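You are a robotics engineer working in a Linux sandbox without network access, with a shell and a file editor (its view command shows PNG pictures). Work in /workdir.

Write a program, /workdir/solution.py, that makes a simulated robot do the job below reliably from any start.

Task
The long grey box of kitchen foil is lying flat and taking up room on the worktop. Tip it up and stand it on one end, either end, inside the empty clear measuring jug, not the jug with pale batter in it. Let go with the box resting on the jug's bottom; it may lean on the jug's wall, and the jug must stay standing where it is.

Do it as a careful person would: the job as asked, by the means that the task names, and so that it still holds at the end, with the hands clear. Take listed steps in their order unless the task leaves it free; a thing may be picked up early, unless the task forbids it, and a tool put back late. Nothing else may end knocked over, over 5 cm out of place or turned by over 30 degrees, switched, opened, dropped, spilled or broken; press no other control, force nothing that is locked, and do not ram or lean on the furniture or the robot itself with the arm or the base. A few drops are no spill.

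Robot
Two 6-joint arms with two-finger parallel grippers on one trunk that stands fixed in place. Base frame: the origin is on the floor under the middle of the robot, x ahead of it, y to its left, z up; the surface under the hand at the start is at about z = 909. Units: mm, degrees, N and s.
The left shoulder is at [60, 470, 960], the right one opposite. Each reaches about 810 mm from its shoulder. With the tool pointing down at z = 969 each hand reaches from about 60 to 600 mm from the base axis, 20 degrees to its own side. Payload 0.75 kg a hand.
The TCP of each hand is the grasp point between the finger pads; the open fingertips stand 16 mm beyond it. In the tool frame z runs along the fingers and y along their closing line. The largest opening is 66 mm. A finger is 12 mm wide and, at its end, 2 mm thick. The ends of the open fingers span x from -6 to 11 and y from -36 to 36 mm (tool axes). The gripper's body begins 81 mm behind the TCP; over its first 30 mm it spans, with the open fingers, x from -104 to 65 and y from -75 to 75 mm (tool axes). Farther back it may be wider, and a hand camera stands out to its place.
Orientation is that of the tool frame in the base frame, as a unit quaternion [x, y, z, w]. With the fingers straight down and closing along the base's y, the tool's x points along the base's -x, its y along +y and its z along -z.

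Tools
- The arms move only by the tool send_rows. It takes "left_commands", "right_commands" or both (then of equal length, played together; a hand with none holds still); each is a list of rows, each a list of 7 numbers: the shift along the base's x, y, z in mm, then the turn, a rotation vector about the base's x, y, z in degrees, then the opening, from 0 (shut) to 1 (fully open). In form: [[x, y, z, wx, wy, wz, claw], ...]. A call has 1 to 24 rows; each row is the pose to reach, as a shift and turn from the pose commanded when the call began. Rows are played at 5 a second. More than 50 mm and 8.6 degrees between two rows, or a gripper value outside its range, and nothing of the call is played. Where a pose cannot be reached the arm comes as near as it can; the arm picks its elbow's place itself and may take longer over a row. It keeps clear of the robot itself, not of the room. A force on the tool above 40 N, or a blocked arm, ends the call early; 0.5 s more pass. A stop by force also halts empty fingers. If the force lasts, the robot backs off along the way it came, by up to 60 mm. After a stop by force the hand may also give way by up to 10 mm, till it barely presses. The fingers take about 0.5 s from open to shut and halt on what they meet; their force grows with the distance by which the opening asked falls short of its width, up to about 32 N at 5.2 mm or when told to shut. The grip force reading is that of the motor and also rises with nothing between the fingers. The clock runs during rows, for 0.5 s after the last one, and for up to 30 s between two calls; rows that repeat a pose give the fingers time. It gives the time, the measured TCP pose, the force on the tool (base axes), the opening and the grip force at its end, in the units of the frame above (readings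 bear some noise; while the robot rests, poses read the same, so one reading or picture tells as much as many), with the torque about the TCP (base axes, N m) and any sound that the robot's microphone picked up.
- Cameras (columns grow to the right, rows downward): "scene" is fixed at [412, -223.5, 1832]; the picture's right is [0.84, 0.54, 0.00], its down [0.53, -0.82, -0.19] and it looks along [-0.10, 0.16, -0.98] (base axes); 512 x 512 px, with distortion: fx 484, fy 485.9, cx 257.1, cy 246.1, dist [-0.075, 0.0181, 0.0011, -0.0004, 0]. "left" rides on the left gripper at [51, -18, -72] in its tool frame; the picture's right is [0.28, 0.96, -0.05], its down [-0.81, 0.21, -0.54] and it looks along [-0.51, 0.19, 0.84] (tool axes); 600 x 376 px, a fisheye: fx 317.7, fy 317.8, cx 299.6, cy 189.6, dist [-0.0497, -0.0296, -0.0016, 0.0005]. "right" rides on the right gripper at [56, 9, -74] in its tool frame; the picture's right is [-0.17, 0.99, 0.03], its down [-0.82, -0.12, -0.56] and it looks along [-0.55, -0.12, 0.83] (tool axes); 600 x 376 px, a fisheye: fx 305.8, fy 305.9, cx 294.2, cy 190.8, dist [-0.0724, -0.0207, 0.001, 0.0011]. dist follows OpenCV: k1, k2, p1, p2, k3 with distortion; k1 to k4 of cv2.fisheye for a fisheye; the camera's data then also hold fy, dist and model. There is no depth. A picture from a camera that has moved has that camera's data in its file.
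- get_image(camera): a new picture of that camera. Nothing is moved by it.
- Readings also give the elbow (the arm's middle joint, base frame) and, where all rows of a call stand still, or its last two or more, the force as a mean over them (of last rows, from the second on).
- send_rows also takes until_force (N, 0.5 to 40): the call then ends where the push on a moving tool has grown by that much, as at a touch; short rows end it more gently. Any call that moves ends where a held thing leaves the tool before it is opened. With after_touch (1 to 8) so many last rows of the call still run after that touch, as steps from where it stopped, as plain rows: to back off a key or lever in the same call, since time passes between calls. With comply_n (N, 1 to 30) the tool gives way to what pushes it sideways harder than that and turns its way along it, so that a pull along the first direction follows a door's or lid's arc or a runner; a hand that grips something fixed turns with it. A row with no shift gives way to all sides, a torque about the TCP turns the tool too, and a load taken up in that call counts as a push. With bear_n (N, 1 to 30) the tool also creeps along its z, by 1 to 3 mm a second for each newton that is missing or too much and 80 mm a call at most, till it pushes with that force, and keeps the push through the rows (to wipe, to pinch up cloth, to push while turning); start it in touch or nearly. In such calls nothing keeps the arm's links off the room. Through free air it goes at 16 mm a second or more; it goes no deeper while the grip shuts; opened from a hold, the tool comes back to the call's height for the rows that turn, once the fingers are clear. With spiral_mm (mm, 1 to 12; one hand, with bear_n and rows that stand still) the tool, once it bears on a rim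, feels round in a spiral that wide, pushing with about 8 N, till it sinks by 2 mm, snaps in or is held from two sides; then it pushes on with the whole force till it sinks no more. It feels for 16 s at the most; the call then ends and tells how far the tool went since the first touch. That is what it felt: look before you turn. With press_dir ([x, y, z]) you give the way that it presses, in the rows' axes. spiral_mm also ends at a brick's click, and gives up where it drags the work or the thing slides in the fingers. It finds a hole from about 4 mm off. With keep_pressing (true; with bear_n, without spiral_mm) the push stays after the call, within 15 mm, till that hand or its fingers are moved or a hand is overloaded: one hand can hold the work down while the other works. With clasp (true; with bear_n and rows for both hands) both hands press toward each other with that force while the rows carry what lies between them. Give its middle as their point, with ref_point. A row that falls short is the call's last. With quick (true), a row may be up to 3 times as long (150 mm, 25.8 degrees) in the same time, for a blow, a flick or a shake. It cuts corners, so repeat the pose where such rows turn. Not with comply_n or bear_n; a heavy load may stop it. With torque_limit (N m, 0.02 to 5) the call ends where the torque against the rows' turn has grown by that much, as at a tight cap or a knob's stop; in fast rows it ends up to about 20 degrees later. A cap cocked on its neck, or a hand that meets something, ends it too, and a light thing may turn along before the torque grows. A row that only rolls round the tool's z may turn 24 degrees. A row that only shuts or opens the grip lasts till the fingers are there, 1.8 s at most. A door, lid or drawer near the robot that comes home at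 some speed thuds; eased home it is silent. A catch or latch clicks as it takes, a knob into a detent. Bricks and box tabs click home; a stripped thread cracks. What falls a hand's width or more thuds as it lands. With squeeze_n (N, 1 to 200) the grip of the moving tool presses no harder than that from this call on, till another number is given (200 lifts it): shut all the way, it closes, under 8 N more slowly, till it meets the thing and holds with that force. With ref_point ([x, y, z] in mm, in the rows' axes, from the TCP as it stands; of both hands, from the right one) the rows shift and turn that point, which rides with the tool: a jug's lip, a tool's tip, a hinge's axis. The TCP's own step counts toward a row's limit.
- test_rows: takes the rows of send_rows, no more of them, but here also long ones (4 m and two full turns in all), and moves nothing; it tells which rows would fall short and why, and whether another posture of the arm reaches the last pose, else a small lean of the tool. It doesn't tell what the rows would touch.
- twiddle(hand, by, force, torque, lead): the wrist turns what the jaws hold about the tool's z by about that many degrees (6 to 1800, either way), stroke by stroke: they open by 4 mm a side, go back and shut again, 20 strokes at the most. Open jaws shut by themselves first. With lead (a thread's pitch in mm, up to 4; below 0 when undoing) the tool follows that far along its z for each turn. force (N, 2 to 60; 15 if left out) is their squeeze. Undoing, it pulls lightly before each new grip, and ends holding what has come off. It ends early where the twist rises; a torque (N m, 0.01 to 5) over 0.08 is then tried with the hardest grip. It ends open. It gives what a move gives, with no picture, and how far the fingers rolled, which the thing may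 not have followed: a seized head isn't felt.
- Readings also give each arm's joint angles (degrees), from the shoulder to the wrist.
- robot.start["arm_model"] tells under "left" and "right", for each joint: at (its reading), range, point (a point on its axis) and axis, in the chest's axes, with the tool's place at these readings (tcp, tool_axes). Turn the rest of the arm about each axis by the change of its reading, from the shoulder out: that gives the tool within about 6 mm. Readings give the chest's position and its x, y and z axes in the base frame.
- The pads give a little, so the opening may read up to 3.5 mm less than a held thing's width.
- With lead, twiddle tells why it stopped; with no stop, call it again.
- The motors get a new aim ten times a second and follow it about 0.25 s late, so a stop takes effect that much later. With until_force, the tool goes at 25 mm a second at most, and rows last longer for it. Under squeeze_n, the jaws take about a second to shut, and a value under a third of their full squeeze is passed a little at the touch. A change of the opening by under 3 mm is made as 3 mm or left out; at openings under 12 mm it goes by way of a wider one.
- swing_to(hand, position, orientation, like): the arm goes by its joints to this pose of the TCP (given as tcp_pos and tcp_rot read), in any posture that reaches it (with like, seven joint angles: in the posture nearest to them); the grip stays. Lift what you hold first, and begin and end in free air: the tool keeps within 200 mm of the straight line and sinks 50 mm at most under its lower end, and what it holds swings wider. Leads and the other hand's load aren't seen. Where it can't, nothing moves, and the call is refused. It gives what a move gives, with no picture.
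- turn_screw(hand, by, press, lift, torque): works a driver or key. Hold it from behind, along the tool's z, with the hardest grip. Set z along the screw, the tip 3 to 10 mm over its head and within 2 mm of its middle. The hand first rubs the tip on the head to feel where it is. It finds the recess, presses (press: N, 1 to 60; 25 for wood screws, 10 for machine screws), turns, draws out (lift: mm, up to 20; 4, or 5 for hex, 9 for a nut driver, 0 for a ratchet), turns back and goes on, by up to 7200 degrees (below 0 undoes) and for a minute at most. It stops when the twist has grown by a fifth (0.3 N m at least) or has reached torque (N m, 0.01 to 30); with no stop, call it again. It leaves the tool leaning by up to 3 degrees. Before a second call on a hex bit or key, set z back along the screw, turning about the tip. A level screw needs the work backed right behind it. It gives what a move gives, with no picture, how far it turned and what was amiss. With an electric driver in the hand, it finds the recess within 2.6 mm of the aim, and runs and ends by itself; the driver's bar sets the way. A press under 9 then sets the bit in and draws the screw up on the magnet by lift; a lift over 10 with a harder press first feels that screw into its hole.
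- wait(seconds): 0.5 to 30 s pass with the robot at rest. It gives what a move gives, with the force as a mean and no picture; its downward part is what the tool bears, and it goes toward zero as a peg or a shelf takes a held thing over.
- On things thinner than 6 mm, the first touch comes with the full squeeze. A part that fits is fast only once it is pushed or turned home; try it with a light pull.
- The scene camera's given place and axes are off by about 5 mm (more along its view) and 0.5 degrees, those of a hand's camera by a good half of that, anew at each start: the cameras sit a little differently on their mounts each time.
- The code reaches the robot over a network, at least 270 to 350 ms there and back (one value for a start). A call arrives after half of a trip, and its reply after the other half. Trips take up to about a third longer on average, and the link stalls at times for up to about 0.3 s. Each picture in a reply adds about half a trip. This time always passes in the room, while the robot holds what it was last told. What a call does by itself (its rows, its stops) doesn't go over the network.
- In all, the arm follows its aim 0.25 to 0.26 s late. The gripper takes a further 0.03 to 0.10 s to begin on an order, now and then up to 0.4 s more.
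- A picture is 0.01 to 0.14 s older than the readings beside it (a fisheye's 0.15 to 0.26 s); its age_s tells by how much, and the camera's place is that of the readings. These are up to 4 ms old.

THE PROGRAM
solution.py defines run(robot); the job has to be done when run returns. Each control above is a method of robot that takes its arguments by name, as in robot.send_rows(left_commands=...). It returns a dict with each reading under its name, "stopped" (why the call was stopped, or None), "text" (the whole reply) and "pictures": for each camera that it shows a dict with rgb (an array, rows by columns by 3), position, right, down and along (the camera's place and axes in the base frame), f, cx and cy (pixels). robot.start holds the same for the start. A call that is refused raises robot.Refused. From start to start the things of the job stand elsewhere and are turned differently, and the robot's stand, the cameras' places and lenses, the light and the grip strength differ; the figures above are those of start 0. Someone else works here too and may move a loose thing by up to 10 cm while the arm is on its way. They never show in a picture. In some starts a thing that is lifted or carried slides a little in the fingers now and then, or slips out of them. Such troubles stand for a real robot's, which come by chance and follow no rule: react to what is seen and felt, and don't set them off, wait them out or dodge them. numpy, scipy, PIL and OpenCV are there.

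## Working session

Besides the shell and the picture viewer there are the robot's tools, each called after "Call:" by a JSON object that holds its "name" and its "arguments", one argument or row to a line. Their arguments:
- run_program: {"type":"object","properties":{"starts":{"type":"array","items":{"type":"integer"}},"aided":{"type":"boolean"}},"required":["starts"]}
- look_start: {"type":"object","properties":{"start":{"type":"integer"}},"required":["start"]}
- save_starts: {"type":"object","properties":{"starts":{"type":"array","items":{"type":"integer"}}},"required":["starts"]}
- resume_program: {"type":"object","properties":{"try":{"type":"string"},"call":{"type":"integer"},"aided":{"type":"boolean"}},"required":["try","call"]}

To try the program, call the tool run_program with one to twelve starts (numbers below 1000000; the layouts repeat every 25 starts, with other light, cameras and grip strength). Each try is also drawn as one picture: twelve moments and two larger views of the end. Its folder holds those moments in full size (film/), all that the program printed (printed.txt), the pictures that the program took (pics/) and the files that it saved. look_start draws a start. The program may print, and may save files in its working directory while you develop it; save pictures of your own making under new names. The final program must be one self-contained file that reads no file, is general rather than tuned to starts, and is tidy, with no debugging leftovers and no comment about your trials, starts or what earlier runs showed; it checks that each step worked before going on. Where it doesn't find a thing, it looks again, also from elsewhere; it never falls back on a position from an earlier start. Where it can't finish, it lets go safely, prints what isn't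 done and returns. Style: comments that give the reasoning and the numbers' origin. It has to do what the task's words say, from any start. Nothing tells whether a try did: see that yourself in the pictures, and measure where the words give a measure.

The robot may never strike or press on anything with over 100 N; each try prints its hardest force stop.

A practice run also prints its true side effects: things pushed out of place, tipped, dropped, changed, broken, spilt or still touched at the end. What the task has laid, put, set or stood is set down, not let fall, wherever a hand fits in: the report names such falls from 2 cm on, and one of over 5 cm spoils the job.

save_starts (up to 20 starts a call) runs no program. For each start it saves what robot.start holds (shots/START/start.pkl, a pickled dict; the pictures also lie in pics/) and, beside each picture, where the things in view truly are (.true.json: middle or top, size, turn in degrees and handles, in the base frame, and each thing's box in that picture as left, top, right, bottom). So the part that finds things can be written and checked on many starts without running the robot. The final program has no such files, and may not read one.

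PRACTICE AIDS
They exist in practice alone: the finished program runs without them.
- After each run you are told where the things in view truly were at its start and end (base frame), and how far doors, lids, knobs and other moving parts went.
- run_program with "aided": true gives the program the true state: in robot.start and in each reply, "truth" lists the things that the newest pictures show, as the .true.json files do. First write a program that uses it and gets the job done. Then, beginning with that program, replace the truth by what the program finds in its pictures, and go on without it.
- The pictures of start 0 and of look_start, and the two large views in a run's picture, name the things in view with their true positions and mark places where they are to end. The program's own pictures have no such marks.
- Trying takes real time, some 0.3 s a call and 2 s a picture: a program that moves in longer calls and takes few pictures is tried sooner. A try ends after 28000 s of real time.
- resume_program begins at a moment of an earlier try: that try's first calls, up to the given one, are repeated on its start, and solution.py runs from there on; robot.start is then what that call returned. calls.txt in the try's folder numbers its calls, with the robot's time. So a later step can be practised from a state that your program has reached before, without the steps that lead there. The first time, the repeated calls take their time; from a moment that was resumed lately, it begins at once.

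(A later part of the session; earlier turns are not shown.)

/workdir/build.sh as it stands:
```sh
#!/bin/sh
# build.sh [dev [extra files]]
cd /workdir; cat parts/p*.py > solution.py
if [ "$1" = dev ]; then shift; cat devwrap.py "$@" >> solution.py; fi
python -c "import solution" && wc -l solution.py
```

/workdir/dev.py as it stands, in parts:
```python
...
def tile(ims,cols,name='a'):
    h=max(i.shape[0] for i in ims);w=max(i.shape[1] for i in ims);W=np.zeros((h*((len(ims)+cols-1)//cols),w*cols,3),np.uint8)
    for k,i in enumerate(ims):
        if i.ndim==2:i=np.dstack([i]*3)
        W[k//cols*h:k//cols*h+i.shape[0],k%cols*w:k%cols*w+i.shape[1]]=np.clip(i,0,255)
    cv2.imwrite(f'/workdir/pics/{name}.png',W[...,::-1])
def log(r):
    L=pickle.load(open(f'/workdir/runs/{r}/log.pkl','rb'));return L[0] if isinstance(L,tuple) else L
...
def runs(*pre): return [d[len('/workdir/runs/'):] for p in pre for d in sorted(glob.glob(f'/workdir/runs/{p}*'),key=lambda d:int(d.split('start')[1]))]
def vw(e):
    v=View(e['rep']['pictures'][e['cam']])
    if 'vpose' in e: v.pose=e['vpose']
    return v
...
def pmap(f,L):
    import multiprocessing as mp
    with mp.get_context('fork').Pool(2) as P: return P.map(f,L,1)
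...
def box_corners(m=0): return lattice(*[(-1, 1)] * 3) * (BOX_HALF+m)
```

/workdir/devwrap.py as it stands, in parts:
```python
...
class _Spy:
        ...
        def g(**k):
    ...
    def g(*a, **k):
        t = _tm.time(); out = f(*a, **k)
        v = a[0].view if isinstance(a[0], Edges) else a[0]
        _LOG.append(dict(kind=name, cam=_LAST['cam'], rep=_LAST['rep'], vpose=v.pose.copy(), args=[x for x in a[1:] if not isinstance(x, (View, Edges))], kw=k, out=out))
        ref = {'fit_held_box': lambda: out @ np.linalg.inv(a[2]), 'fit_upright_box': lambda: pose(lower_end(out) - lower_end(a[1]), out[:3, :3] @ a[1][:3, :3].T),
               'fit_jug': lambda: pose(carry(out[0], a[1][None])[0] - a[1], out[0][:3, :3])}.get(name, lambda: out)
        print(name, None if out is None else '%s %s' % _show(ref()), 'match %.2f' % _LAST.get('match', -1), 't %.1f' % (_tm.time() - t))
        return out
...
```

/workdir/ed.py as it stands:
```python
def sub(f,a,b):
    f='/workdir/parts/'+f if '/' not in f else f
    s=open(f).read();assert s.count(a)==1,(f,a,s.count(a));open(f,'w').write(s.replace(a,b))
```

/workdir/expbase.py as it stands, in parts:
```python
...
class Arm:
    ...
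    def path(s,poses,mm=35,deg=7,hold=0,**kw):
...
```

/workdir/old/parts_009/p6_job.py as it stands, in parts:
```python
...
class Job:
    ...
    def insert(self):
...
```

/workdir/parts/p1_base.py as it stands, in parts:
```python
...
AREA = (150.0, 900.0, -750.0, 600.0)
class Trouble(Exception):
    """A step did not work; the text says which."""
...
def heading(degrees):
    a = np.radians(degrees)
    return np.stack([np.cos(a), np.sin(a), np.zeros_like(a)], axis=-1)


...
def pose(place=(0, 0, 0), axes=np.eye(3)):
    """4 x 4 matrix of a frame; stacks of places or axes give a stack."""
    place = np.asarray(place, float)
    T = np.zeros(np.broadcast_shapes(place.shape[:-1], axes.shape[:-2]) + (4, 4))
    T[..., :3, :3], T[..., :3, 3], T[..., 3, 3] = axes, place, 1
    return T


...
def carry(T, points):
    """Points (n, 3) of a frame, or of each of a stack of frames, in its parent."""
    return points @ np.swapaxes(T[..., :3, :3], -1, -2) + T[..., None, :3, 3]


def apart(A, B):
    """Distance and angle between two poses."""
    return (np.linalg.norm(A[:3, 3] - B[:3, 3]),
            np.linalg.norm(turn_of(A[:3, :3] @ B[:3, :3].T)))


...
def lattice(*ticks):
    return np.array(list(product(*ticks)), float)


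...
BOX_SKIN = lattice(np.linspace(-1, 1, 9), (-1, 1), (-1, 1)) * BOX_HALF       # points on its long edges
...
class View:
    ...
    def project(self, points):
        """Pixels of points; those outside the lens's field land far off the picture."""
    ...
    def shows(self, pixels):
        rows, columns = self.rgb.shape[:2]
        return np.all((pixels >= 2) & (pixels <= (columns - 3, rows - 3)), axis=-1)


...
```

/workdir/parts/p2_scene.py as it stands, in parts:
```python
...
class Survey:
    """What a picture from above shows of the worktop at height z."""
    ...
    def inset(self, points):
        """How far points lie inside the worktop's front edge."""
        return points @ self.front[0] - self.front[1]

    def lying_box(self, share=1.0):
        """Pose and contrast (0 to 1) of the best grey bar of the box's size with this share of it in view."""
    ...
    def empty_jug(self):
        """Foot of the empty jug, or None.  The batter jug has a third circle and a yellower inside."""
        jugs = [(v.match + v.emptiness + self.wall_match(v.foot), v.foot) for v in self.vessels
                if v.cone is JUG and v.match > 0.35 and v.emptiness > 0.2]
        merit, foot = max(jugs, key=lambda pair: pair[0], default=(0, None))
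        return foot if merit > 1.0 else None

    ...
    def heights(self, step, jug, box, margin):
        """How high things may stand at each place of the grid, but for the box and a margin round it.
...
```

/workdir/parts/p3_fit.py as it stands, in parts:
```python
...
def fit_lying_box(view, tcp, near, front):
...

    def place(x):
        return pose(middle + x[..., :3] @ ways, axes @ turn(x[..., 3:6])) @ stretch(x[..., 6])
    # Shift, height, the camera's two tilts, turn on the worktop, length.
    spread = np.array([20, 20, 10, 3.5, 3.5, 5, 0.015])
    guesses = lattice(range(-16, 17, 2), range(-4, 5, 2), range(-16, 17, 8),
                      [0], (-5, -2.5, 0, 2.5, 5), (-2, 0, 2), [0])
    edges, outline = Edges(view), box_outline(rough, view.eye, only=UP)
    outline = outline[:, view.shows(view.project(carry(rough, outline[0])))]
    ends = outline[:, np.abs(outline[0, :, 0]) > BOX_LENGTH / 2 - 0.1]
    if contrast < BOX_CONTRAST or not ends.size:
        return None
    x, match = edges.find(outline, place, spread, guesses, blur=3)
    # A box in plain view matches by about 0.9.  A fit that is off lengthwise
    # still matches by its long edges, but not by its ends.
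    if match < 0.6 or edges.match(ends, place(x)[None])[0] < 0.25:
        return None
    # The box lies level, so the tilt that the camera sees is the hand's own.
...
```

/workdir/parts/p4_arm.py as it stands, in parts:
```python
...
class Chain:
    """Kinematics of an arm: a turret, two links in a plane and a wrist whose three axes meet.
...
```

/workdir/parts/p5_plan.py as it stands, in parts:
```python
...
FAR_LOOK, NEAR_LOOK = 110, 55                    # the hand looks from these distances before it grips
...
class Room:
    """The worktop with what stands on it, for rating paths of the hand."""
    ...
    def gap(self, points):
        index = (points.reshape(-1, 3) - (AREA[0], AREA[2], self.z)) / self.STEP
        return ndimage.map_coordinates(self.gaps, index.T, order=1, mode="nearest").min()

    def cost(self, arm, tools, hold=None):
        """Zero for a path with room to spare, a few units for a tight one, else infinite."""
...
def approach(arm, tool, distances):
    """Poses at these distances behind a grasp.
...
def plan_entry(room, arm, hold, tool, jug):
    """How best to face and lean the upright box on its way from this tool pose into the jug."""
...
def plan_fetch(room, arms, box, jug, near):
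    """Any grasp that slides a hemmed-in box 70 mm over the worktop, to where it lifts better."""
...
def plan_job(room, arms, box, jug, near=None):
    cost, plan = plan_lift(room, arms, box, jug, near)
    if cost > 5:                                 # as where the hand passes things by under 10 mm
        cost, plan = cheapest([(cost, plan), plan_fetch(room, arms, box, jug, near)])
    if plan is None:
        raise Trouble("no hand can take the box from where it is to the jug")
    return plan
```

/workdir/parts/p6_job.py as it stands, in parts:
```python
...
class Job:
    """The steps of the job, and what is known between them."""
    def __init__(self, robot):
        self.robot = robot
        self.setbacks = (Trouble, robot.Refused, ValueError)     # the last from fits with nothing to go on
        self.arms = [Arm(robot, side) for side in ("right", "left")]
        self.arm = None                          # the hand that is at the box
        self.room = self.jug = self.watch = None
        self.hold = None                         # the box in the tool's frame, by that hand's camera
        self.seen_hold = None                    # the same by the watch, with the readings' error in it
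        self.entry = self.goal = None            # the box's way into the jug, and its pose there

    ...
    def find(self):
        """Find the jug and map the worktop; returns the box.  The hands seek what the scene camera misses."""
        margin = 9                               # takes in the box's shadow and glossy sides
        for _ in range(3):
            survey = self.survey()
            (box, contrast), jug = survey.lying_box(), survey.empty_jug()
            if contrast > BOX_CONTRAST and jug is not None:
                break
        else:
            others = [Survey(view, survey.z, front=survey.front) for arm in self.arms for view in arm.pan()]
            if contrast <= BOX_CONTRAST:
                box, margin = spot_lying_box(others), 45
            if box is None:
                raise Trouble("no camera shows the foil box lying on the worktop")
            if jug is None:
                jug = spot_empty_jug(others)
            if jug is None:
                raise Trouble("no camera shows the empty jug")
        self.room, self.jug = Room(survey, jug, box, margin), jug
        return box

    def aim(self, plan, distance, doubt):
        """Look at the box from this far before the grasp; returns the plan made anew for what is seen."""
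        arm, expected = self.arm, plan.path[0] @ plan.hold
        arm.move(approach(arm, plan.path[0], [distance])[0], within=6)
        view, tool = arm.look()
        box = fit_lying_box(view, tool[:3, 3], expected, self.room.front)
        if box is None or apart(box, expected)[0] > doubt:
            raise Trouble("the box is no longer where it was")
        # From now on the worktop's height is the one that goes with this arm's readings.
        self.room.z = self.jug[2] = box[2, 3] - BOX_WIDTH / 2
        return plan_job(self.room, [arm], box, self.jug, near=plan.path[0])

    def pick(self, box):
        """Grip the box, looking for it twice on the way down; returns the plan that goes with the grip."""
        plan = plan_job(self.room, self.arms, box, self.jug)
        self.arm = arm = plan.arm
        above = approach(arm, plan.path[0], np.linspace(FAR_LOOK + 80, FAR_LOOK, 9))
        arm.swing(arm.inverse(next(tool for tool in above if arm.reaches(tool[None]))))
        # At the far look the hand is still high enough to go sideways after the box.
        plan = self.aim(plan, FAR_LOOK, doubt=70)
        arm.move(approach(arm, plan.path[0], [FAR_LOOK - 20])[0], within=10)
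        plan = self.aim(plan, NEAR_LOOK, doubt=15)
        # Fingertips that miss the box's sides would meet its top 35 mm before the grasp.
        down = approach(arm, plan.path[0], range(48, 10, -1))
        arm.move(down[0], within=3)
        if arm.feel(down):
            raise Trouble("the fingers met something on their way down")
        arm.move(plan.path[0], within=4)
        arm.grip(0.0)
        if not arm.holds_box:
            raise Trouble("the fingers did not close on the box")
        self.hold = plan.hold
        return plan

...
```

```bash
cd /workdir; cat t17.py t18.py t19.py dev.py summ.py; ls runs | tail -30; cat t12.py
```

```text
from dev import *
_lb=Survey.lying_box
def lb(s,*a):
    o=_lb(s,*a);LAST['c']=o[1];return o
Survey.lying_box=lb
def one(r):
    o=[]
    for e in log(r):
        if e['kind']=='fit_lying_box':
            t=time.time();b=fit_lying_box(vw(e),*e['args']);T=tr(e['rep']);w=heading(float(T['yaw']));F=np.array([w,np.cross(UP,w),UP])
            o.append('c%.0f m%.0f %s%s |'%(100*LAST['c'],100*LAST['m'],None if b is None else (F@(b[:3,3]-T['centre'])).round().astype(int),'' if b is not None and e['out'] is not None and apart(b,e['out'])[0]<2 else ' was %s'%(None if e['out'] is None else (F@(e['out'][:3,3]-T['centre'])).round().astype(int))))
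    print(r[:3]+r[9:],*o,'%.1f'%(time.time()-t),flush=True)
pmap(one,runs(*sys.argv[1:]))
from dev import *
def one(r):
    o=[];L=log(r);s=L[0]['rep'];mount=np.linalg.inv(Chain(s,'right').forward(np.delete(s['right_joint angles'],2)))@View(s['pictures']['right']).pose;ims=[]
    for i,e in enumerate(L):
        if e.get('tag')=='gripped':
            n=next((x for x in L[i:] if x['kind']=='fit_held_box'));H=n['args'][1];v=vw(e);T=v.pose@np.linalg.inv(mount)
            h=fit_held_box(v,T,H);o.append('m%.2f %s'%(LAST['m'],LAST['x'].round()[[0,1,2,4]]))
            b=fit_lying_box(v,T[:3,3],T@H,(np.array([1.,0,0]),300));o.append('| lying %.2f %s'%(LAST['m'],None if b is None else (np.linalg.inv(T@H)@b)[:3,3].round()))
            o.append('| next %s'%(n['out']@np.linalg.inv(H))[:3,3].round())
            ims=[draw(v,[(carry(T@H,box_outline(T@H,v.eye,UP)[0,::2]),(255,0,0))])]
            v=vw(n);B=n['args'][0]@n['out'];ims.append(draw(v,[(carry(B,box_outline(B,v.eye,UP)[0,::2]),(255,0,0))]))
    print(r[:3]+r[9:],*o,flush=True);return ims
R=pmap(one,runs('012'));tile(R[0]+R[10],2)
from dev import *
_f2=Edges.find
def f2(s,o,p,*a,**k):
    out=_f2(s,o,p,*a,**k);LAST['pts']=carry(p(out[0]),o[0]);LAST['r']=carry(p(out[0]*0),o[0]);return out
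Edges.find=f2
ims=[]
for r,k in (('012_start17',0),('012_start17',2),('008_start11',2),('008_start6',0)):
    e=[e for e in log(r) if e['kind']=='fit_lying_box'][k];v=vw(e);b=fit_lying_box(v,*e['args']);print(r,LAST['x'][:6],LAST['x'][6]*100,LAST['m'],b[:3,3]-tr(e['rep'])['centre'])
    ims.append(draw(v,[(LAST['r'][::4],(0,0,255)),(LAST['pts'][::2],(255,0,0))])[:,100:500])
tile(ims,4)
import glob,json,pickle,os,time,sys
for f in sorted(glob.glob('/workdir/parts/p*.py')): exec(compile(open(f).read(),f,'exec'))
np.set_printoptions(precision=1,suppress=True,linewidth=200)
SH=sorted(map(int,os.listdir('/workdir/shots')))
def shot(s):
    d=pickle.load(open(f'/workdir/shots/{s}/start.pkl','rb'));T={}
    for k in [k for k in SH if k%25==s%25]:
      for c in ('scene','left','right'):
        for t in json.load(open(f'/workdir/shots/{k}/pics/000_{c}.true.json'))['things']:
            n=t['name'] if 'centre' in t else 'goal'
            if n in T and T[n].get('centre')!=t.get('centre') and 'orange' in n: n+='2'
            T.setdefault(n,t)
    return d,T
def axis_of(t):
    c=np.array(t['centre']);c[2]=t['foot_top_z'][0]
    return c-heading(float(t['yaw']))*14.5 if 'jug' in t['name'] else c
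def tile(ims,cols,name='a'):
    h=max(i.shape[0] for i in ims);w=max(i.shape[1] for i in ims);W=np.zeros((h*((len(ims)+cols-1)//cols),w*cols,3),np.uint8)
    for k,i in enumerate(ims):
        if i.ndim==2:i=np.dstack([i]*3)
        W[k//cols*h:k//cols*h+i.shape[0],k%cols*w:k%cols*w+i.shape[1]]=np.clip(i,0,255)
    cv2.imwrite(f'/workdir/pics/{name}.png',W[...,::-1])
def log(r):
    L=pickle.load(open(f'/workdir/runs/{r}/log.pkl','rb'));return L[0] if isinstance(L,tuple) else L
def tr(rep,name='kitchen foil box',key='centre'):
    return next((t for t in rep['truth'] if t['name']==name and key in t),None)
def tool(rep,side='right'): return pose(rep[side+'_tcp_pos'],Rotation.from_quat(rep[side+'_tcp_rot']).as_matrix())
def draw(v,items,im=None):
    im=np.ascontiguousarray(v.rgb).astype(np.uint8) if im is None else im
    for P,col in items:
        for p in v.project(P):
            if p[0]>-1e3:cv2.circle(im,(int(round(p[0])),int(round(p[1]))),1,col,-1)
    return im
def runs(*pre): return [d[len('/workdir/runs/'):] for p in pre for d in sorted(glob.glob(f'/workdir/runs/{p}*'),key=lambda d:int(d.split('start')[1]))]
def vw(e):
    v=View(e['rep']['pictures'][e['cam']])
    if 'vpose' in e: v.pose=e['vpose']
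    return v
def jugtrue(r): return axis_of(shot([k for k in SH if k%25==int(r.split('start')[1])%25][0])[1]['measuring jug'])
LAST={}
_find=Edges.find
def _f(s,*a,**k):
    out=_find(s,*a,**k);LAST['x'],LAST['m']=out;return out
Edges.find=_f
def pmap(f,L):
    import multiprocessing as mp
    with mp.get_context('fork').Pool(2) as P: return P.map(f,L,1)
cv2.setNumThreads(0)
def box_corners(m=0): return lattice(*[(-1, 1)] * 3) * (BOX_HALF+m)
import sys,glob,re
for r in sys.argv[1:]:
  for d in sorted(glob.glob(f'runs/{r}*'),key=lambda d:(d[:8],int(d.split('start')[1]))):
    t=open(d+'/printed.txt').read();o=[]
    for l in t.splitlines():
        if l.startswith('fit_'): o.append(l.split('_')[1][0]+('!' if ' None' in l else '')+re.search(r'match (\S+)',l)[1][-2:])
        elif l.startswith('FEEL'): o.append('{'+l[5]+' '+' '.join(l.split()[2:])+'}')
        elif l.startswith('Done'): o.append('DONE')
        elif l.startswith('PLAN') and not (o and o[-1][0]=='l'): o.append('['+(l[l.index('end'):].replace('costs ','').replace('facing ','f').replace('lean ','l') if 'end' in l else 'none')+']')
        elif l.strip() and not l.startswith((' ','PLAN','real')): o.append('<'+l[:150]+'>')
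    print(d[5:],' '.join(o))
009_start16
009_start17
009_start18
009_start19
009_start26
009_start29
009_start30
009_start33
009_start34
010_start17
011_start0
011_start11
011_start14
011_start17
011_start26
011_start29
011_start3
011_start8
012_start17
012_start19
012_start27
012_start28
012_start29
012_start31
012_start32
012_start33
012_start35
012_start36
012_start37
012_start38
from dev import *
def one(r):
    L=log(r);d=L[0]['rep'];e=next(e for e in L if e['kind']=='pic' and e['cam']=='scene')
    S=Survey(vw(e),910.);j=S.empty_jug();B,c=S.lying_box();room=Room(S,B);arms=[Chain(d,k) for k in ('right','left')]
    rng=np.random.default_rng(int(r.split('start')[1]));o=[];bad=[]
    H=S.heights(room.STEP,B);im=np.dstack([255-H*1.3]*3).astype(np.uint8);im=cv2.resize(im,None,fx=2,fy=2,interpolation=cv2.INTER_NEAREST)
    while len(o)<N:
        M=pose(heading(rng.uniform(0,360))*rng.uniform(50,100))@B
        if room.gap(carry(M,BOX_SKIN))<=0 or S.inset(carry(M,BOX_SKIN)).min()<0:continue
        g=plan_grasp(room,arms,M,j)
        if g is None:
            o.append('none');P=(carry(M,box_corners()[[0,2,6,4]])[:,:2]-room.origin[:2])/3+1
            cv2.polylines(im,[P[:,::-1].round().astype(np.int32)],True,(255,0,0));continue
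        G=np.linalg.inv(g.hold);c2,e=plan_entry(room,g.arm,g.hold,g.tipping[-1],j)
        o.append('%s%.1f'%('RL'[arms.index(g.arm)].strip('R'),max(room.cost(g.arm,approach(g.arm,g.box@G,(0,25,55,110))),room.cost(g.arm,g.tipping),c2)))
    print(r,*o,flush=True);return im[10:230,40:380],o.count('none')
N=int(sys.argv[1]);R=pmap(one,runs(*sys.argv[2:]));tile([r[0] for r in R],4);print(sum(r[1] for r in R)/N/len(R))
```

```bash
cd /workdir && cat > /tmp/e.py <<'EOF'
import sys; sys.path.insert(0,'/workdir')
from ed import sub
sub('p3_fit.py','''    outline = outline[:, view.shows(view.project(carry(rough, outline[0])))]
''','''    # Only the part of the outline that may be in the picture is asked for.
    shifted = rough @ pose(lattice((-24, 0, 24), [0], [0]))
    outline = outline[:, view.shows(view.project(carry(shifted, outline[0]))).any(axis=0)]
''')
sub('p6_job.py','''        self.setbacks = (Trouble, robot.Refused, ValueError)     # the last from fits with nothing to go on
''','''        # The last two come from fits that have nothing to go on.
        self.setbacks = (Trouble, robot.Refused, ValueError, cv2.error)
''')
sub('p6_job.py','''        """Look at the box from this far before the grasp; returns the plan made anew for what is seen."""''',
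'''        """Look at the box from this far before the grasp; returns a new plan and how far off the old one was."""''')
sub('p6_job.py','''        if box is None or apart(box, expected)[0] > doubt:
''','''        off = np.inf if box is None else apart(box, expected)[0]
        if off > doubt:
''')
sub('p6_job.py','''        return plan_job(self.room, [arm], box, self.jug, near=plan.path[0])
''','''        return plan_job(self.room, [arm], box, self.jug, near=plan.path[0]), off
''')
sub('p6_job.py','''"""Grip the box, looking for it twice on the way down; returns''','''"""Grip the box, guided by the hand's camera; returns''')
sub('p6_job.py','''        plan = self.aim(plan, FAR_LOOK, doubt=70)
''','''        plan, _ = self.aim(plan, FAR_LOOK, doubt=70)
''')
sub('p6_job.py','''        plan = self.aim(plan, NEAR_LOOK, doubt=15)
''','''        for _ in range(3):
            plan, off = self.aim(plan, NEAR_LOOK, doubt=25)
            if off < 5:                          # half of what the open fingers spare on each side
                break
        else:
            raise Trouble("the looks at the box do not agree")
''')
EOF
python /tmp/e.py && python t17.py 008 009 012 2>&1 | cut -c1-220
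```

```text
0080 c89 m95 [-3 -1  0] | c87 m95 [-3 -2  1] | 0.5
0081 c94 m85 [-2  1 -4] | c66 m54 None was [-16  -7  -4] | c92 m88 [-1  0 -3] | c89 m93 [-4 -1 -2] | 0.5
0082 c91 m94 [-1  6  1] | c90 m94 [-2  4  0] | 0.5
0084 c95 m95 [ 3 -8  1] | c92 m94 [ 3 -7 -1] | 0.5
0083 c90 m95 [8 8 1] | c52 m95 None was None | c94 m95 [-2 -8  4] | c94 m94 [-2 -7  2] | 0.5
0087 c86 m94 [1 2 7] | c91 m94 [3 1 6] | 0.5
0086 c94 m95 [-4 11  8] was [ 3 11  8] | c89 m72 [ 1 36 22] was [12 31 22] | c91 m92 [ 1 -3  2] | c92 m93 [ 1 -1  4] | 0.5
0089 c94 m96 [7 1 1] | c93 m95 [2 2 0] | 0.5
0088 c93 m94 [ 4 -9 -1] | c93 m94 [ 3 -9 -1] | c89 m94 [-1  3 -3] | c92 m94 [-3  4 -2] | 0.5
00810 c95 m95 [ 4  4 -3] | c92 m94 [ 0  3 -3] | 0.5
00812 c94 m96 [ 1 -3  3] | c91 m94 [-2 -4  4] | 0.5
00811 c90 m96 [-3 -1  2] | c71 m71 [-45   9  11] was [-23   4   0] | c75 m95 [-8  2 -6] was [-3  2 -6] | c82 m92 [-3  4 -2] | 0.5
00913 c87 m86 [-2  2  3] | c93 m94 [-1 -1  1] | 0.4
00914 c97 m92 [ 0  3 -3] | c95 m86 [ 0  3 -3] | 0.4
00915 c95 m95 [ 3 -1 -2] | c95 m94 [ 3 -1  1] | 0.5
00916 c92 m95 [-4  2 -2] | c91 m94 [-5  0 -1] | 0.4
00917 c95 m91 [ 6 -3 -2] | c95 m95 [ 2 -2 -3] | 0.4
00918 c85 m95 [ 0 -1  4] | c85 m64 [ 29 -14   4] | c90 m94 [-6  7  3] | c93 m95 [-5  7  5] | 0.5
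00926 c88 m95 [-4 -1 -6] | c88 m95 [-3  0 -4] | 0.5
00929 c91 m96 [ 1 -9 -2] | c91 m94 [-2 -9 -3] | c97 m95 [-2 -9 -2] | c93 m95 [-2 -9 -4] | 0.4
00919 c81 m94 [ -2   1 -11] | c93 m93 [ -4   1 -10] | c82 m95 [ -1   1 -12] | c94 m93 [ -4   2 -10] | c82 m95 [ -2   2 -11] | c95 m93 [ -3   2 -10] | c82 m95 [ -3   1 -11] | c94 m94 [ -5   1 -10] | c82 m95 [ -2   2 -12] 
00930 c91 m96 [-2 -1  1] was [ 1 -1  2] | c91 m93 [-4 -1  1] | 0.5
00933 c90 m93 [-2 -7 -5] | c93 m95 [-4 -5 -6] | 0.4
00934 c93 m95 [0 4 4] was [2 4 4] | c94 m93 [-2  4  1] | 0.5
01219 c81 m94 [ -2   1 -11] | c93 m94 [ -4   2 -10] | 0.5
01217 c95 m95 [-10   2   9] | c83 m93 [ 4 -3 -5] | c96 m94 [ 7 -4 -2] | c92 m94 [ 2 -3 -4] | 0.5
01228 c85 m96 [-1  5 -2] | c93 m95 [-1  5 -2] | 0.5
01227 c89 m92 [ 3  6 -3] | c85 m92 [ 3  5 -3] | c88 m93 [ 4  4 -3] | c86 m91 [ 4  5 -3] | 0.5
01231 c93 m87 [ 3  4 -4] | c89 m93 [ 4  3 -5] | 0.4
01229 c91 m92 [ 3 -9  1] | c56 m92 None was None | c92 m94 [ 5  7 -3] | c90 m94 [ 6  6 -3] | 0.4
01232 c94 m95 [2 2 3] | c95 m94 [2 2 3] | 0.4
01235 c93 m94 [-2 -2 -3] | c92 m93 [-2 -3 -1] | 0.5
01236 c88 m91 [-4 -4  0] was [ 1 -3  0] | c84 m94 [ 1 -1 -2] | 0.5
01233 c91 m93 [-2 -7 -4] | c86 m88 [-24   3  -6] | c89 m96 [ 7 -5 -6] was None | c89 m96 [ 9 -4 -5] was None | c89 m96 [ 8 -5 -5] was None | c88 m96 [ 9 -5 -6] was None | c89 m96 [ 5 -5 -6] was None | 0.4
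01237 c97 m95 [-4 -8  0] | c95 m93 [-6 -8  0] | 0.5
01238 c93 m95 [ 3  4 -4] was [9 5 1] | c95 m94 [ 0  1 -4] | 0.5
```

```bash
cd /workdir && cat > t12.py <<'EOF'
from dev import *
def one(r):
    L=log(r);d=L[0]['rep'];e=next(e for e in L if e['kind']=='pic' and e['cam']=='scene')
    S=Survey(vw(e),910.);j=S.empty_jug();B,c=S.lying_box();room=Room(S,j,B,9);arms=[Chain(d,k) for k in ('right','left')]
    rng=np.random.default_rng(int(r.split('start')[1]));o=[];bad=[]
    H=S.heights(room.STEP,j,B,9);im=np.dstack([255-H*1.3]*3).astype(np.uint8);im=cv2.resize(im,None,fx=2,fy=2,interpolation=cv2.INTER_NEAREST)
    while len(o)<N:
        M=pose(heading(rng.uniform(0,360))*rng.uniform(50,100))@B
        if room.gap(carry(M,BOX_SKIN))<=0 or S.inset(carry(M,BOX_SKIN)).min()<0:continue
        t=time.time();P=(carry(M,box_corners()[[0,2,6,4]])[:,:2]-(AREA[0],AREA[2]))/3+1
        try: g=plan_job(room,arms,M,j)
        except Trouble: g=None
        if g is None or not g.tips:
            o.append(('none' if g is None else 'fetch')+'(%.0fs)'%(time.time()-t))
            cv2.polylines(im,[P[:,::-1].round().astype(np.int32)],True,(255,0,0) if g is None else (0,0,255));continue
        c2,e=plan_entry(room,g.arm,g.hold,g.path[-1],j)
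        o.append('%s%.1f'%('RL'[arms.index(g.arm)].strip('R'),max(room.cost(g.arm,approach(g.arm,g.path[0],(0,25,55,110))),room.cost(g.arm,g.path),c2)))
    print(r,*o,flush=True);return im[10:230,40:380],sum(x.startswith('none') for x in o),sum(x.startswith('fetch') for x in o)
N=int(sys.argv[1]);rr={int(r.split('start')[1])%25:r for r in runs(*sys.argv[2:])};R=pmap(one,[rr[k] for k in sorted(rr)]);tile([r[0] for r in R],4);print('none',sum(r[1] for r in R)/N/len(R),'fetch',sum(r[2] for r in R)/N/len(R))
EOF
time python t12.py 10 008 009 012; ./build.sh dev
```

```text
009_start26 0.2 0.2 0.2 0.2 0.0 0.2 0.2 0.9 0.2 0.2
008_start0 0.2 fetch(1s) fetch(1s) 0.2 0.2 0.6 fetch(2s) 0.2 0.2 fetch(1s)
012_start27 1.4 none(0s) 0.3 0.2 1.4 0.2 fetch(1s) 1.4 4.0 0.2
012_start28 0.8 0.4 fetch(2s) 0.4 0.1 0.4 0.4 0.9 0.4 1.8
012_start29 fetch(1s) 0.9 1.8 1.0 fetch(2s) fetch(1s) 0.9 0.9 fetch(1s) fetch(1s)
009_start30 1.2 fetch(2s) 1.2 1.2 1.2 1.2 1.2 1.2 1.2 1.2
012_start31 0.6 0.6 0.6 1.1 0.6 0.4 0.6 0.4 0.5 fetch(1s)
012_start32 0.3 0.3 0.4 0.3 0.3 0.3 0.3 fetch(1s) 0.3 0.3
012_start33 0.6 fetch(1s) 0.6 0.8 fetch(1s) fetch(2s) fetch(2s) 0.6 0.6 fetch(2s)
009_start34 none(0s) 1.1 1.1 fetch(1s) 1.1 fetch(1s) 1.1 fetch(1s) fetch(2s) 1.1
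012_start36 fetch(2s) 0.3 0.3 0.3 0.3 0.3 0.3 0.2 0.1 0.3
012_start35 0.5 fetch(1s) 1.9 0.5 0.3 0.5 fetch(1s) 1.9 fetch(1s) 0.5
012_start38 0.4 0.4 fetch(1s) 0.4 0.3 0.4 0.4 0.4 0.2 0.4
012_start37 0.9 fetch(1s) 0.9 1.8 0.9 0.9 0.9 0.9 0.9 0.9
009_start14 0.1 0.2 0.2 0.0 0.2 0.0 0.2 0.2 0.4 0.2
009_start15 0.4 0.4 0.4 0.4 0.4 0.5 0.4 none(0s) 0.4 0.4
009_start16 0.2 fetch(1s) 0.4 0.2 1.1 0.4 0.2 0.2 0.6 0.4
012_start17 0.3 0.3 0.2 0.3 0.3 0.2 0.3 0.3 fetch(2s) 0.2
012_start19 0.2 0.4 0.4 0.5 0.3 fetch(1s) 0.2 0.4 0.2 0.4
009_start18 1.1 1.1 1.1 1.1 1.1 fetch(2s) fetch(2s) 1.1 1.1 fetch(2s)
none 0.015 fetch 0.175
1373 solution.py
real	1m7.517s
user	2m11.620s
sys	0m0.615s
```

```bash
cd /workdir && cat x_overview.py; cat > x_fetch.py <<'EOF'

_FORCE = [True]
_pg0 = _pg
def _pg(room, arms, box, jug, near=None):
    if _FORCE[0]:
        c, p = plan_fetch(room, arms, box, jug, near)
        if p is not None:
            print('  forced fetch', c, p.path[-1][:3, 3] - p.path[0][:3, 3]); return p
    return _pg0(room, arms, box, jug, near)
_lg = Job.let_go
def _l(s):
    if s.arm.holds_box: _FORCE[0] = False
    return _lg(s)
Job.let_go = _l
EOF
./build.sh dev x_fetch.py
```

```text
def _run(robot):
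    arms = [Arm(robot, s) for s in ("right", "left")]
    for a in arms: a.swing(a.REST)
    robot.get_image(camera="scene")
    for a in arms:
        for t in (10, 35, 60):
            a.swing(np.array([-t * np.sign(a.shoulder[1]), -10, 55, 0, 117, 0])); a.look()
        a.swing(a.REST)
1387 solution.py
```

Call:
{"name": "run_program", "arguments": {
  "starts": [33,4,9,18],
  "aided": true
}}

```text
start 33: the program ran to its end; ended at 119 s after 70 calls; force stops 0; side effects: none; picture: runs/013_start33/film.png
truly, at the start (base frame, mm): kitchen foil box middle [483.0, -174.0, 926.0], turned 106.0 degrees; measuring jug top [453.0, 131.0, 907.0], turned 94.0 degrees; measuring jug middle [452.0, 146.0, 976.0], turned 94.0 degrees; tumbler middle [588.0, -122.0, 952.0], turned 130.0 degrees; dessert spoon middle [592.0, 231.0, 909.0], turned 69.0 degrees; orange half middle [632.0, 131.0, 921.0], turned 63.0 degrees; orange half middle [659.0, 46.0, 921.0], turned 66.0 degrees; stock cubes box middle [492.0, -422.0, 928.0], turned 94.0 degrees; rice bowl middle [583.0, 347.0, 929.0], turned 122.0 degrees; batter jug middle [651.0, -287.0, 976.0], turned -86.0 degrees
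truly, at the end (base frame, mm): kitchen foil box middle [448.0, 133.0, 1027.0], turned -77.0 degrees; measuring jug top [453.0, 131.0, 907.0], turned 94.0 degrees; stock cubes box middle [492.0, -422.0, 928.0], turned 94.0 degrees; rice bowl middle [583.0, 347.0, 929.0], turned 122.0 degrees; cereal bowl middle [637.0, 534.0, 935.0], turned 94.0 degrees; empty drink can middle [274.0, -812.0, 965.0], turned 134.0 degrees; measuring jug middle [452.0, 146.0, 976.0], turned 94.0 degrees; batter jug middle [651.0, -287.0, 976.0], turned -86.0 degrees; dessert spoon middle [592.0, 231.0, 909.0], turned 69.0 degrees; empty drink can middle [185.0, -818.0, 965.0], turned 94.0 degrees
truly, parts that move: waffle iron switch slides from 0 (shut) to 2 (open) mm: -0 at the start, -0 to -0 on the way, -0 at the end; bowl cupboard left door turns from 0 (shut) to 100 (open) degrees: 0 at the start, 0 to 0 on the way, 0 at the end; preparation unit top drawer slides from 0 (shut) to 420 (open) mm: 0 at the start, 0 to 0 on the way, 0 at the end

start 4: the program ran to its end; ended at 113 s after 66 calls; force stops 0; side effects: none; picture: runs/013_start4/film.png
truly, at the start (base frame, mm): kitchen foil box middle [460.0, -142.0, 936.0], turned 95.0 degrees; measuring jug top [444.0, 149.0, 918.0], turned 95.0 degrees; measuring jug middle [443.0, 164.0, 986.0], turned 95.0 degrees; stock cubes box middle [489.0, -393.0, 939.0], turned 99.0 degrees; orange half middle [563.0, 120.0, 931.0], turned 89.0 degrees; dessert spoon middle [603.0, 229.0, 920.0], turned 81.0 degrees; batter jug middle [654.0, -263.0, 986.0], turned -85.0 degrees; tumbler middle [651.0, -57.0, 967.0], turned 50.0 degrees; rice bowl middle [549.0, 378.0, 939.0], turned 50.0 degrees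; orange half middle [643.0, 61.0, 931.0], turned 97.0 degrees
truly, at the end (base frame, mm): kitchen foil box middle [445.0, 146.0, 1038.0], turned -58.0 degrees; measuring jug top [444.0, 149.0, 918.0], turned 95.0 degrees; stock cubes box middle [489.0, -393.0, 939.0], turned 99.0 degrees; rice bowl middle [549.0, 378.0, 939.0], turned 50.0 degrees; cereal bowl middle [617.0, 557.0, 946.0], turned 95.0 degrees; empty drink can middle [293.0, -799.0, 975.0], turned 135.0 degrees; measuring jug middle [443.0, 164.0, 986.0], turned 95.0 degrees; empty drink can middle [203.0, -808.0, 975.0], turned 95.0 degrees; dessert spoon middle [603.0, 229.0, 920.0], turned 81.0 degrees; batter jug middle [654.0, -263.0, 986.0], turned -85.0 degrees; preparation unit top drawer middle [472.0, 382.0, 766.0], slid to 0.0 (shut 0.0, open 420.0)
truly, parts that move: preparation unit top drawer slides from 0 (shut) to 420 (open) mm: 0 at the start, 0 to 0 on the way, 0 at the end; waffle iron switch slides from 0 (shut) to 2 (open) mm: -0 at the start, -0 to -0 on the way, -0 at the end; waffle iron lid turns from 0 (shut) to 102 (open) degrees: -0 at the start, -0 to -0 on the way, -0 at the end; bowl cupboard left door turns from 0 (shut) to 100 (open) degrees: 0 at the start, 0 to 0 on the way, 0 at the end

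start 9: the program ran to its end; ended at 139 s after 77 calls; force stops 0; side effects: none; picture: runs/013_start9/film.png
truly, at the start (base frame, mm): kitchen foil box middle [493.0, -155.0, 931.0], turned 74.0 degrees; measuring jug top [481.0, 133.0, 912.0], turned 92.0 degrees; measuring jug middle [480.0, 148.0, 981.0], turned 92.0 degrees; stock cubes box middle [491.0, -407.0, 933.0], turned 103.0 degrees; batter jug middle [667.0, -290.0, 981.0], turned -88.0 degrees; tumbler middle [711.0, -106.0, 961.0], turned 52.0 degrees; orange half middle [684.0, -6.0, 926.0], turned 78.0 degrees
truly, at the end (base frame, mm): kitchen foil box middle [479.0, 136.0, 1032.0], turned -55.0 degrees; measuring jug top [481.0, 133.0, 912.0], turned 92.0 degrees; stock cubes box middle [491.0, -407.0, 933.0], turned 103.0 degrees; empty drink can middle [275.0, -805.0, 962.0], turned 132.0 degrees; measuring jug middle [480.0, 148.0, 981.0], turned 92.0 degrees; empty drink can middle [185.0, -809.0, 962.0], turned 92.0 degrees; batter jug middle [667.0, -290.0, 981.0], turned -88.0 degrees; cereal bowl middle [676.0, 530.0, 940.0], turned 92.0 degrees; rice bowl middle [672.0, 370.0, 933.0], turned 127.0 degrees; dessert spoon middle [649.0, 259.0, 914.0], turned 69.0 degrees
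truly, parts that move: waffle iron switch slides from 0 (shut) to 2 (open) mm: -0 at the start, -0 to -0 on the way, -0 at the end; bowl cupboard left door turns from 0 (shut) to 100 (open) degrees: 0 at the start, 0 to 0 on the way, 0 at the end; preparation unit top drawer slides from 0 (shut) to 420 (open) mm: 0 at the start, 0 to 0 on the way, 0 at the end

start 18: the program ran to its end; ended at 135 s after 78 calls; force stops 0; side effects: none; picture: runs/013_start18/film.png
truly, at the start (base frame, mm): kitchen foil box middle [518.0, -224.0, 934.0], turned 85.0 degrees; measuring jug top [542.0, 87.0, 915.0], turned 86.0 degrees; empty drink can middle [232.0, -822.0, 968.0], turned 126.0 degrees; empty drink can middle [143.0, -815.0, 968.0], turned 86.0 degrees; measuring jug middle [543.0, 102.0, 984.0], turned 86.0 degrees; bread bin lid middle [236.0, -1041.0, 1020.0], turned to -0.0 degrees (shut 0.0, open 78.0); strawberry middle [629.0, -822.0, 933.0], turned 57.0 degrees; stock cubes box middle [501.0, -452.0, 936.0], turned 122.0 degrees; bread bin middle [231.0, -1103.0, 998.0], turned 176.0 degrees; orange half middle [622.0, -36.0, 929.0], turned 119.0 degrees; strawberry middle [654.0, -856.0, 933.0], turned 174.0 degrees; saucer middle [653.0, -834.0, 923.0], turned 86.0 degrees; strawberry middle [671.0, -822.0, 933.0], turned -66.0 degrees; orange half middle [666.0, 61.0, 929.0], turned 63.0 degrees; slice of bread middle [523.0, -1075.0, 918.0]
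truly, at the end (base frame, mm): kitchen foil box middle [543.0, 84.0, 1035.0], turned -62.0 degrees; measuring jug top [542.0, 87.0, 915.0], turned 86.0 degrees; stock cubes box middle [501.0, -452.0, 936.0], turned 122.0 degrees; batter jug middle [679.0, -354.0, 984.0], turned -94.0 degrees; empty drink can middle [232.0, -822.0, 968.0], turned 126.0 degrees; empty drink can middle [143.0, -815.0, 968.0], turned 86.0 degrees
truly, parts that move: bread bin lid turns from 0 (shut) to 78 (open) degrees: -0 at the start, -0 to -0 on the way, -0 at the end; waffle iron lid turns from 0 (shut) to 102 (open) degrees: -0 at the start, -0 to -0 on the way, -0 at the end; waffle iron switch slides from 0 (shut) to 2 (open) mm: -0 at the start, -0 to -0 on the way, -0 at the end; bowl cupboard left door turns from 0 (shut) to 100 (open) degrees: 0 at the start, 0 to 0 on the way, 0 at the end; preparation unit top drawer slides from 0 (shut) to 420 (open) mm: 0 at the start, 0 to 0 on the way, 0 at the end
```

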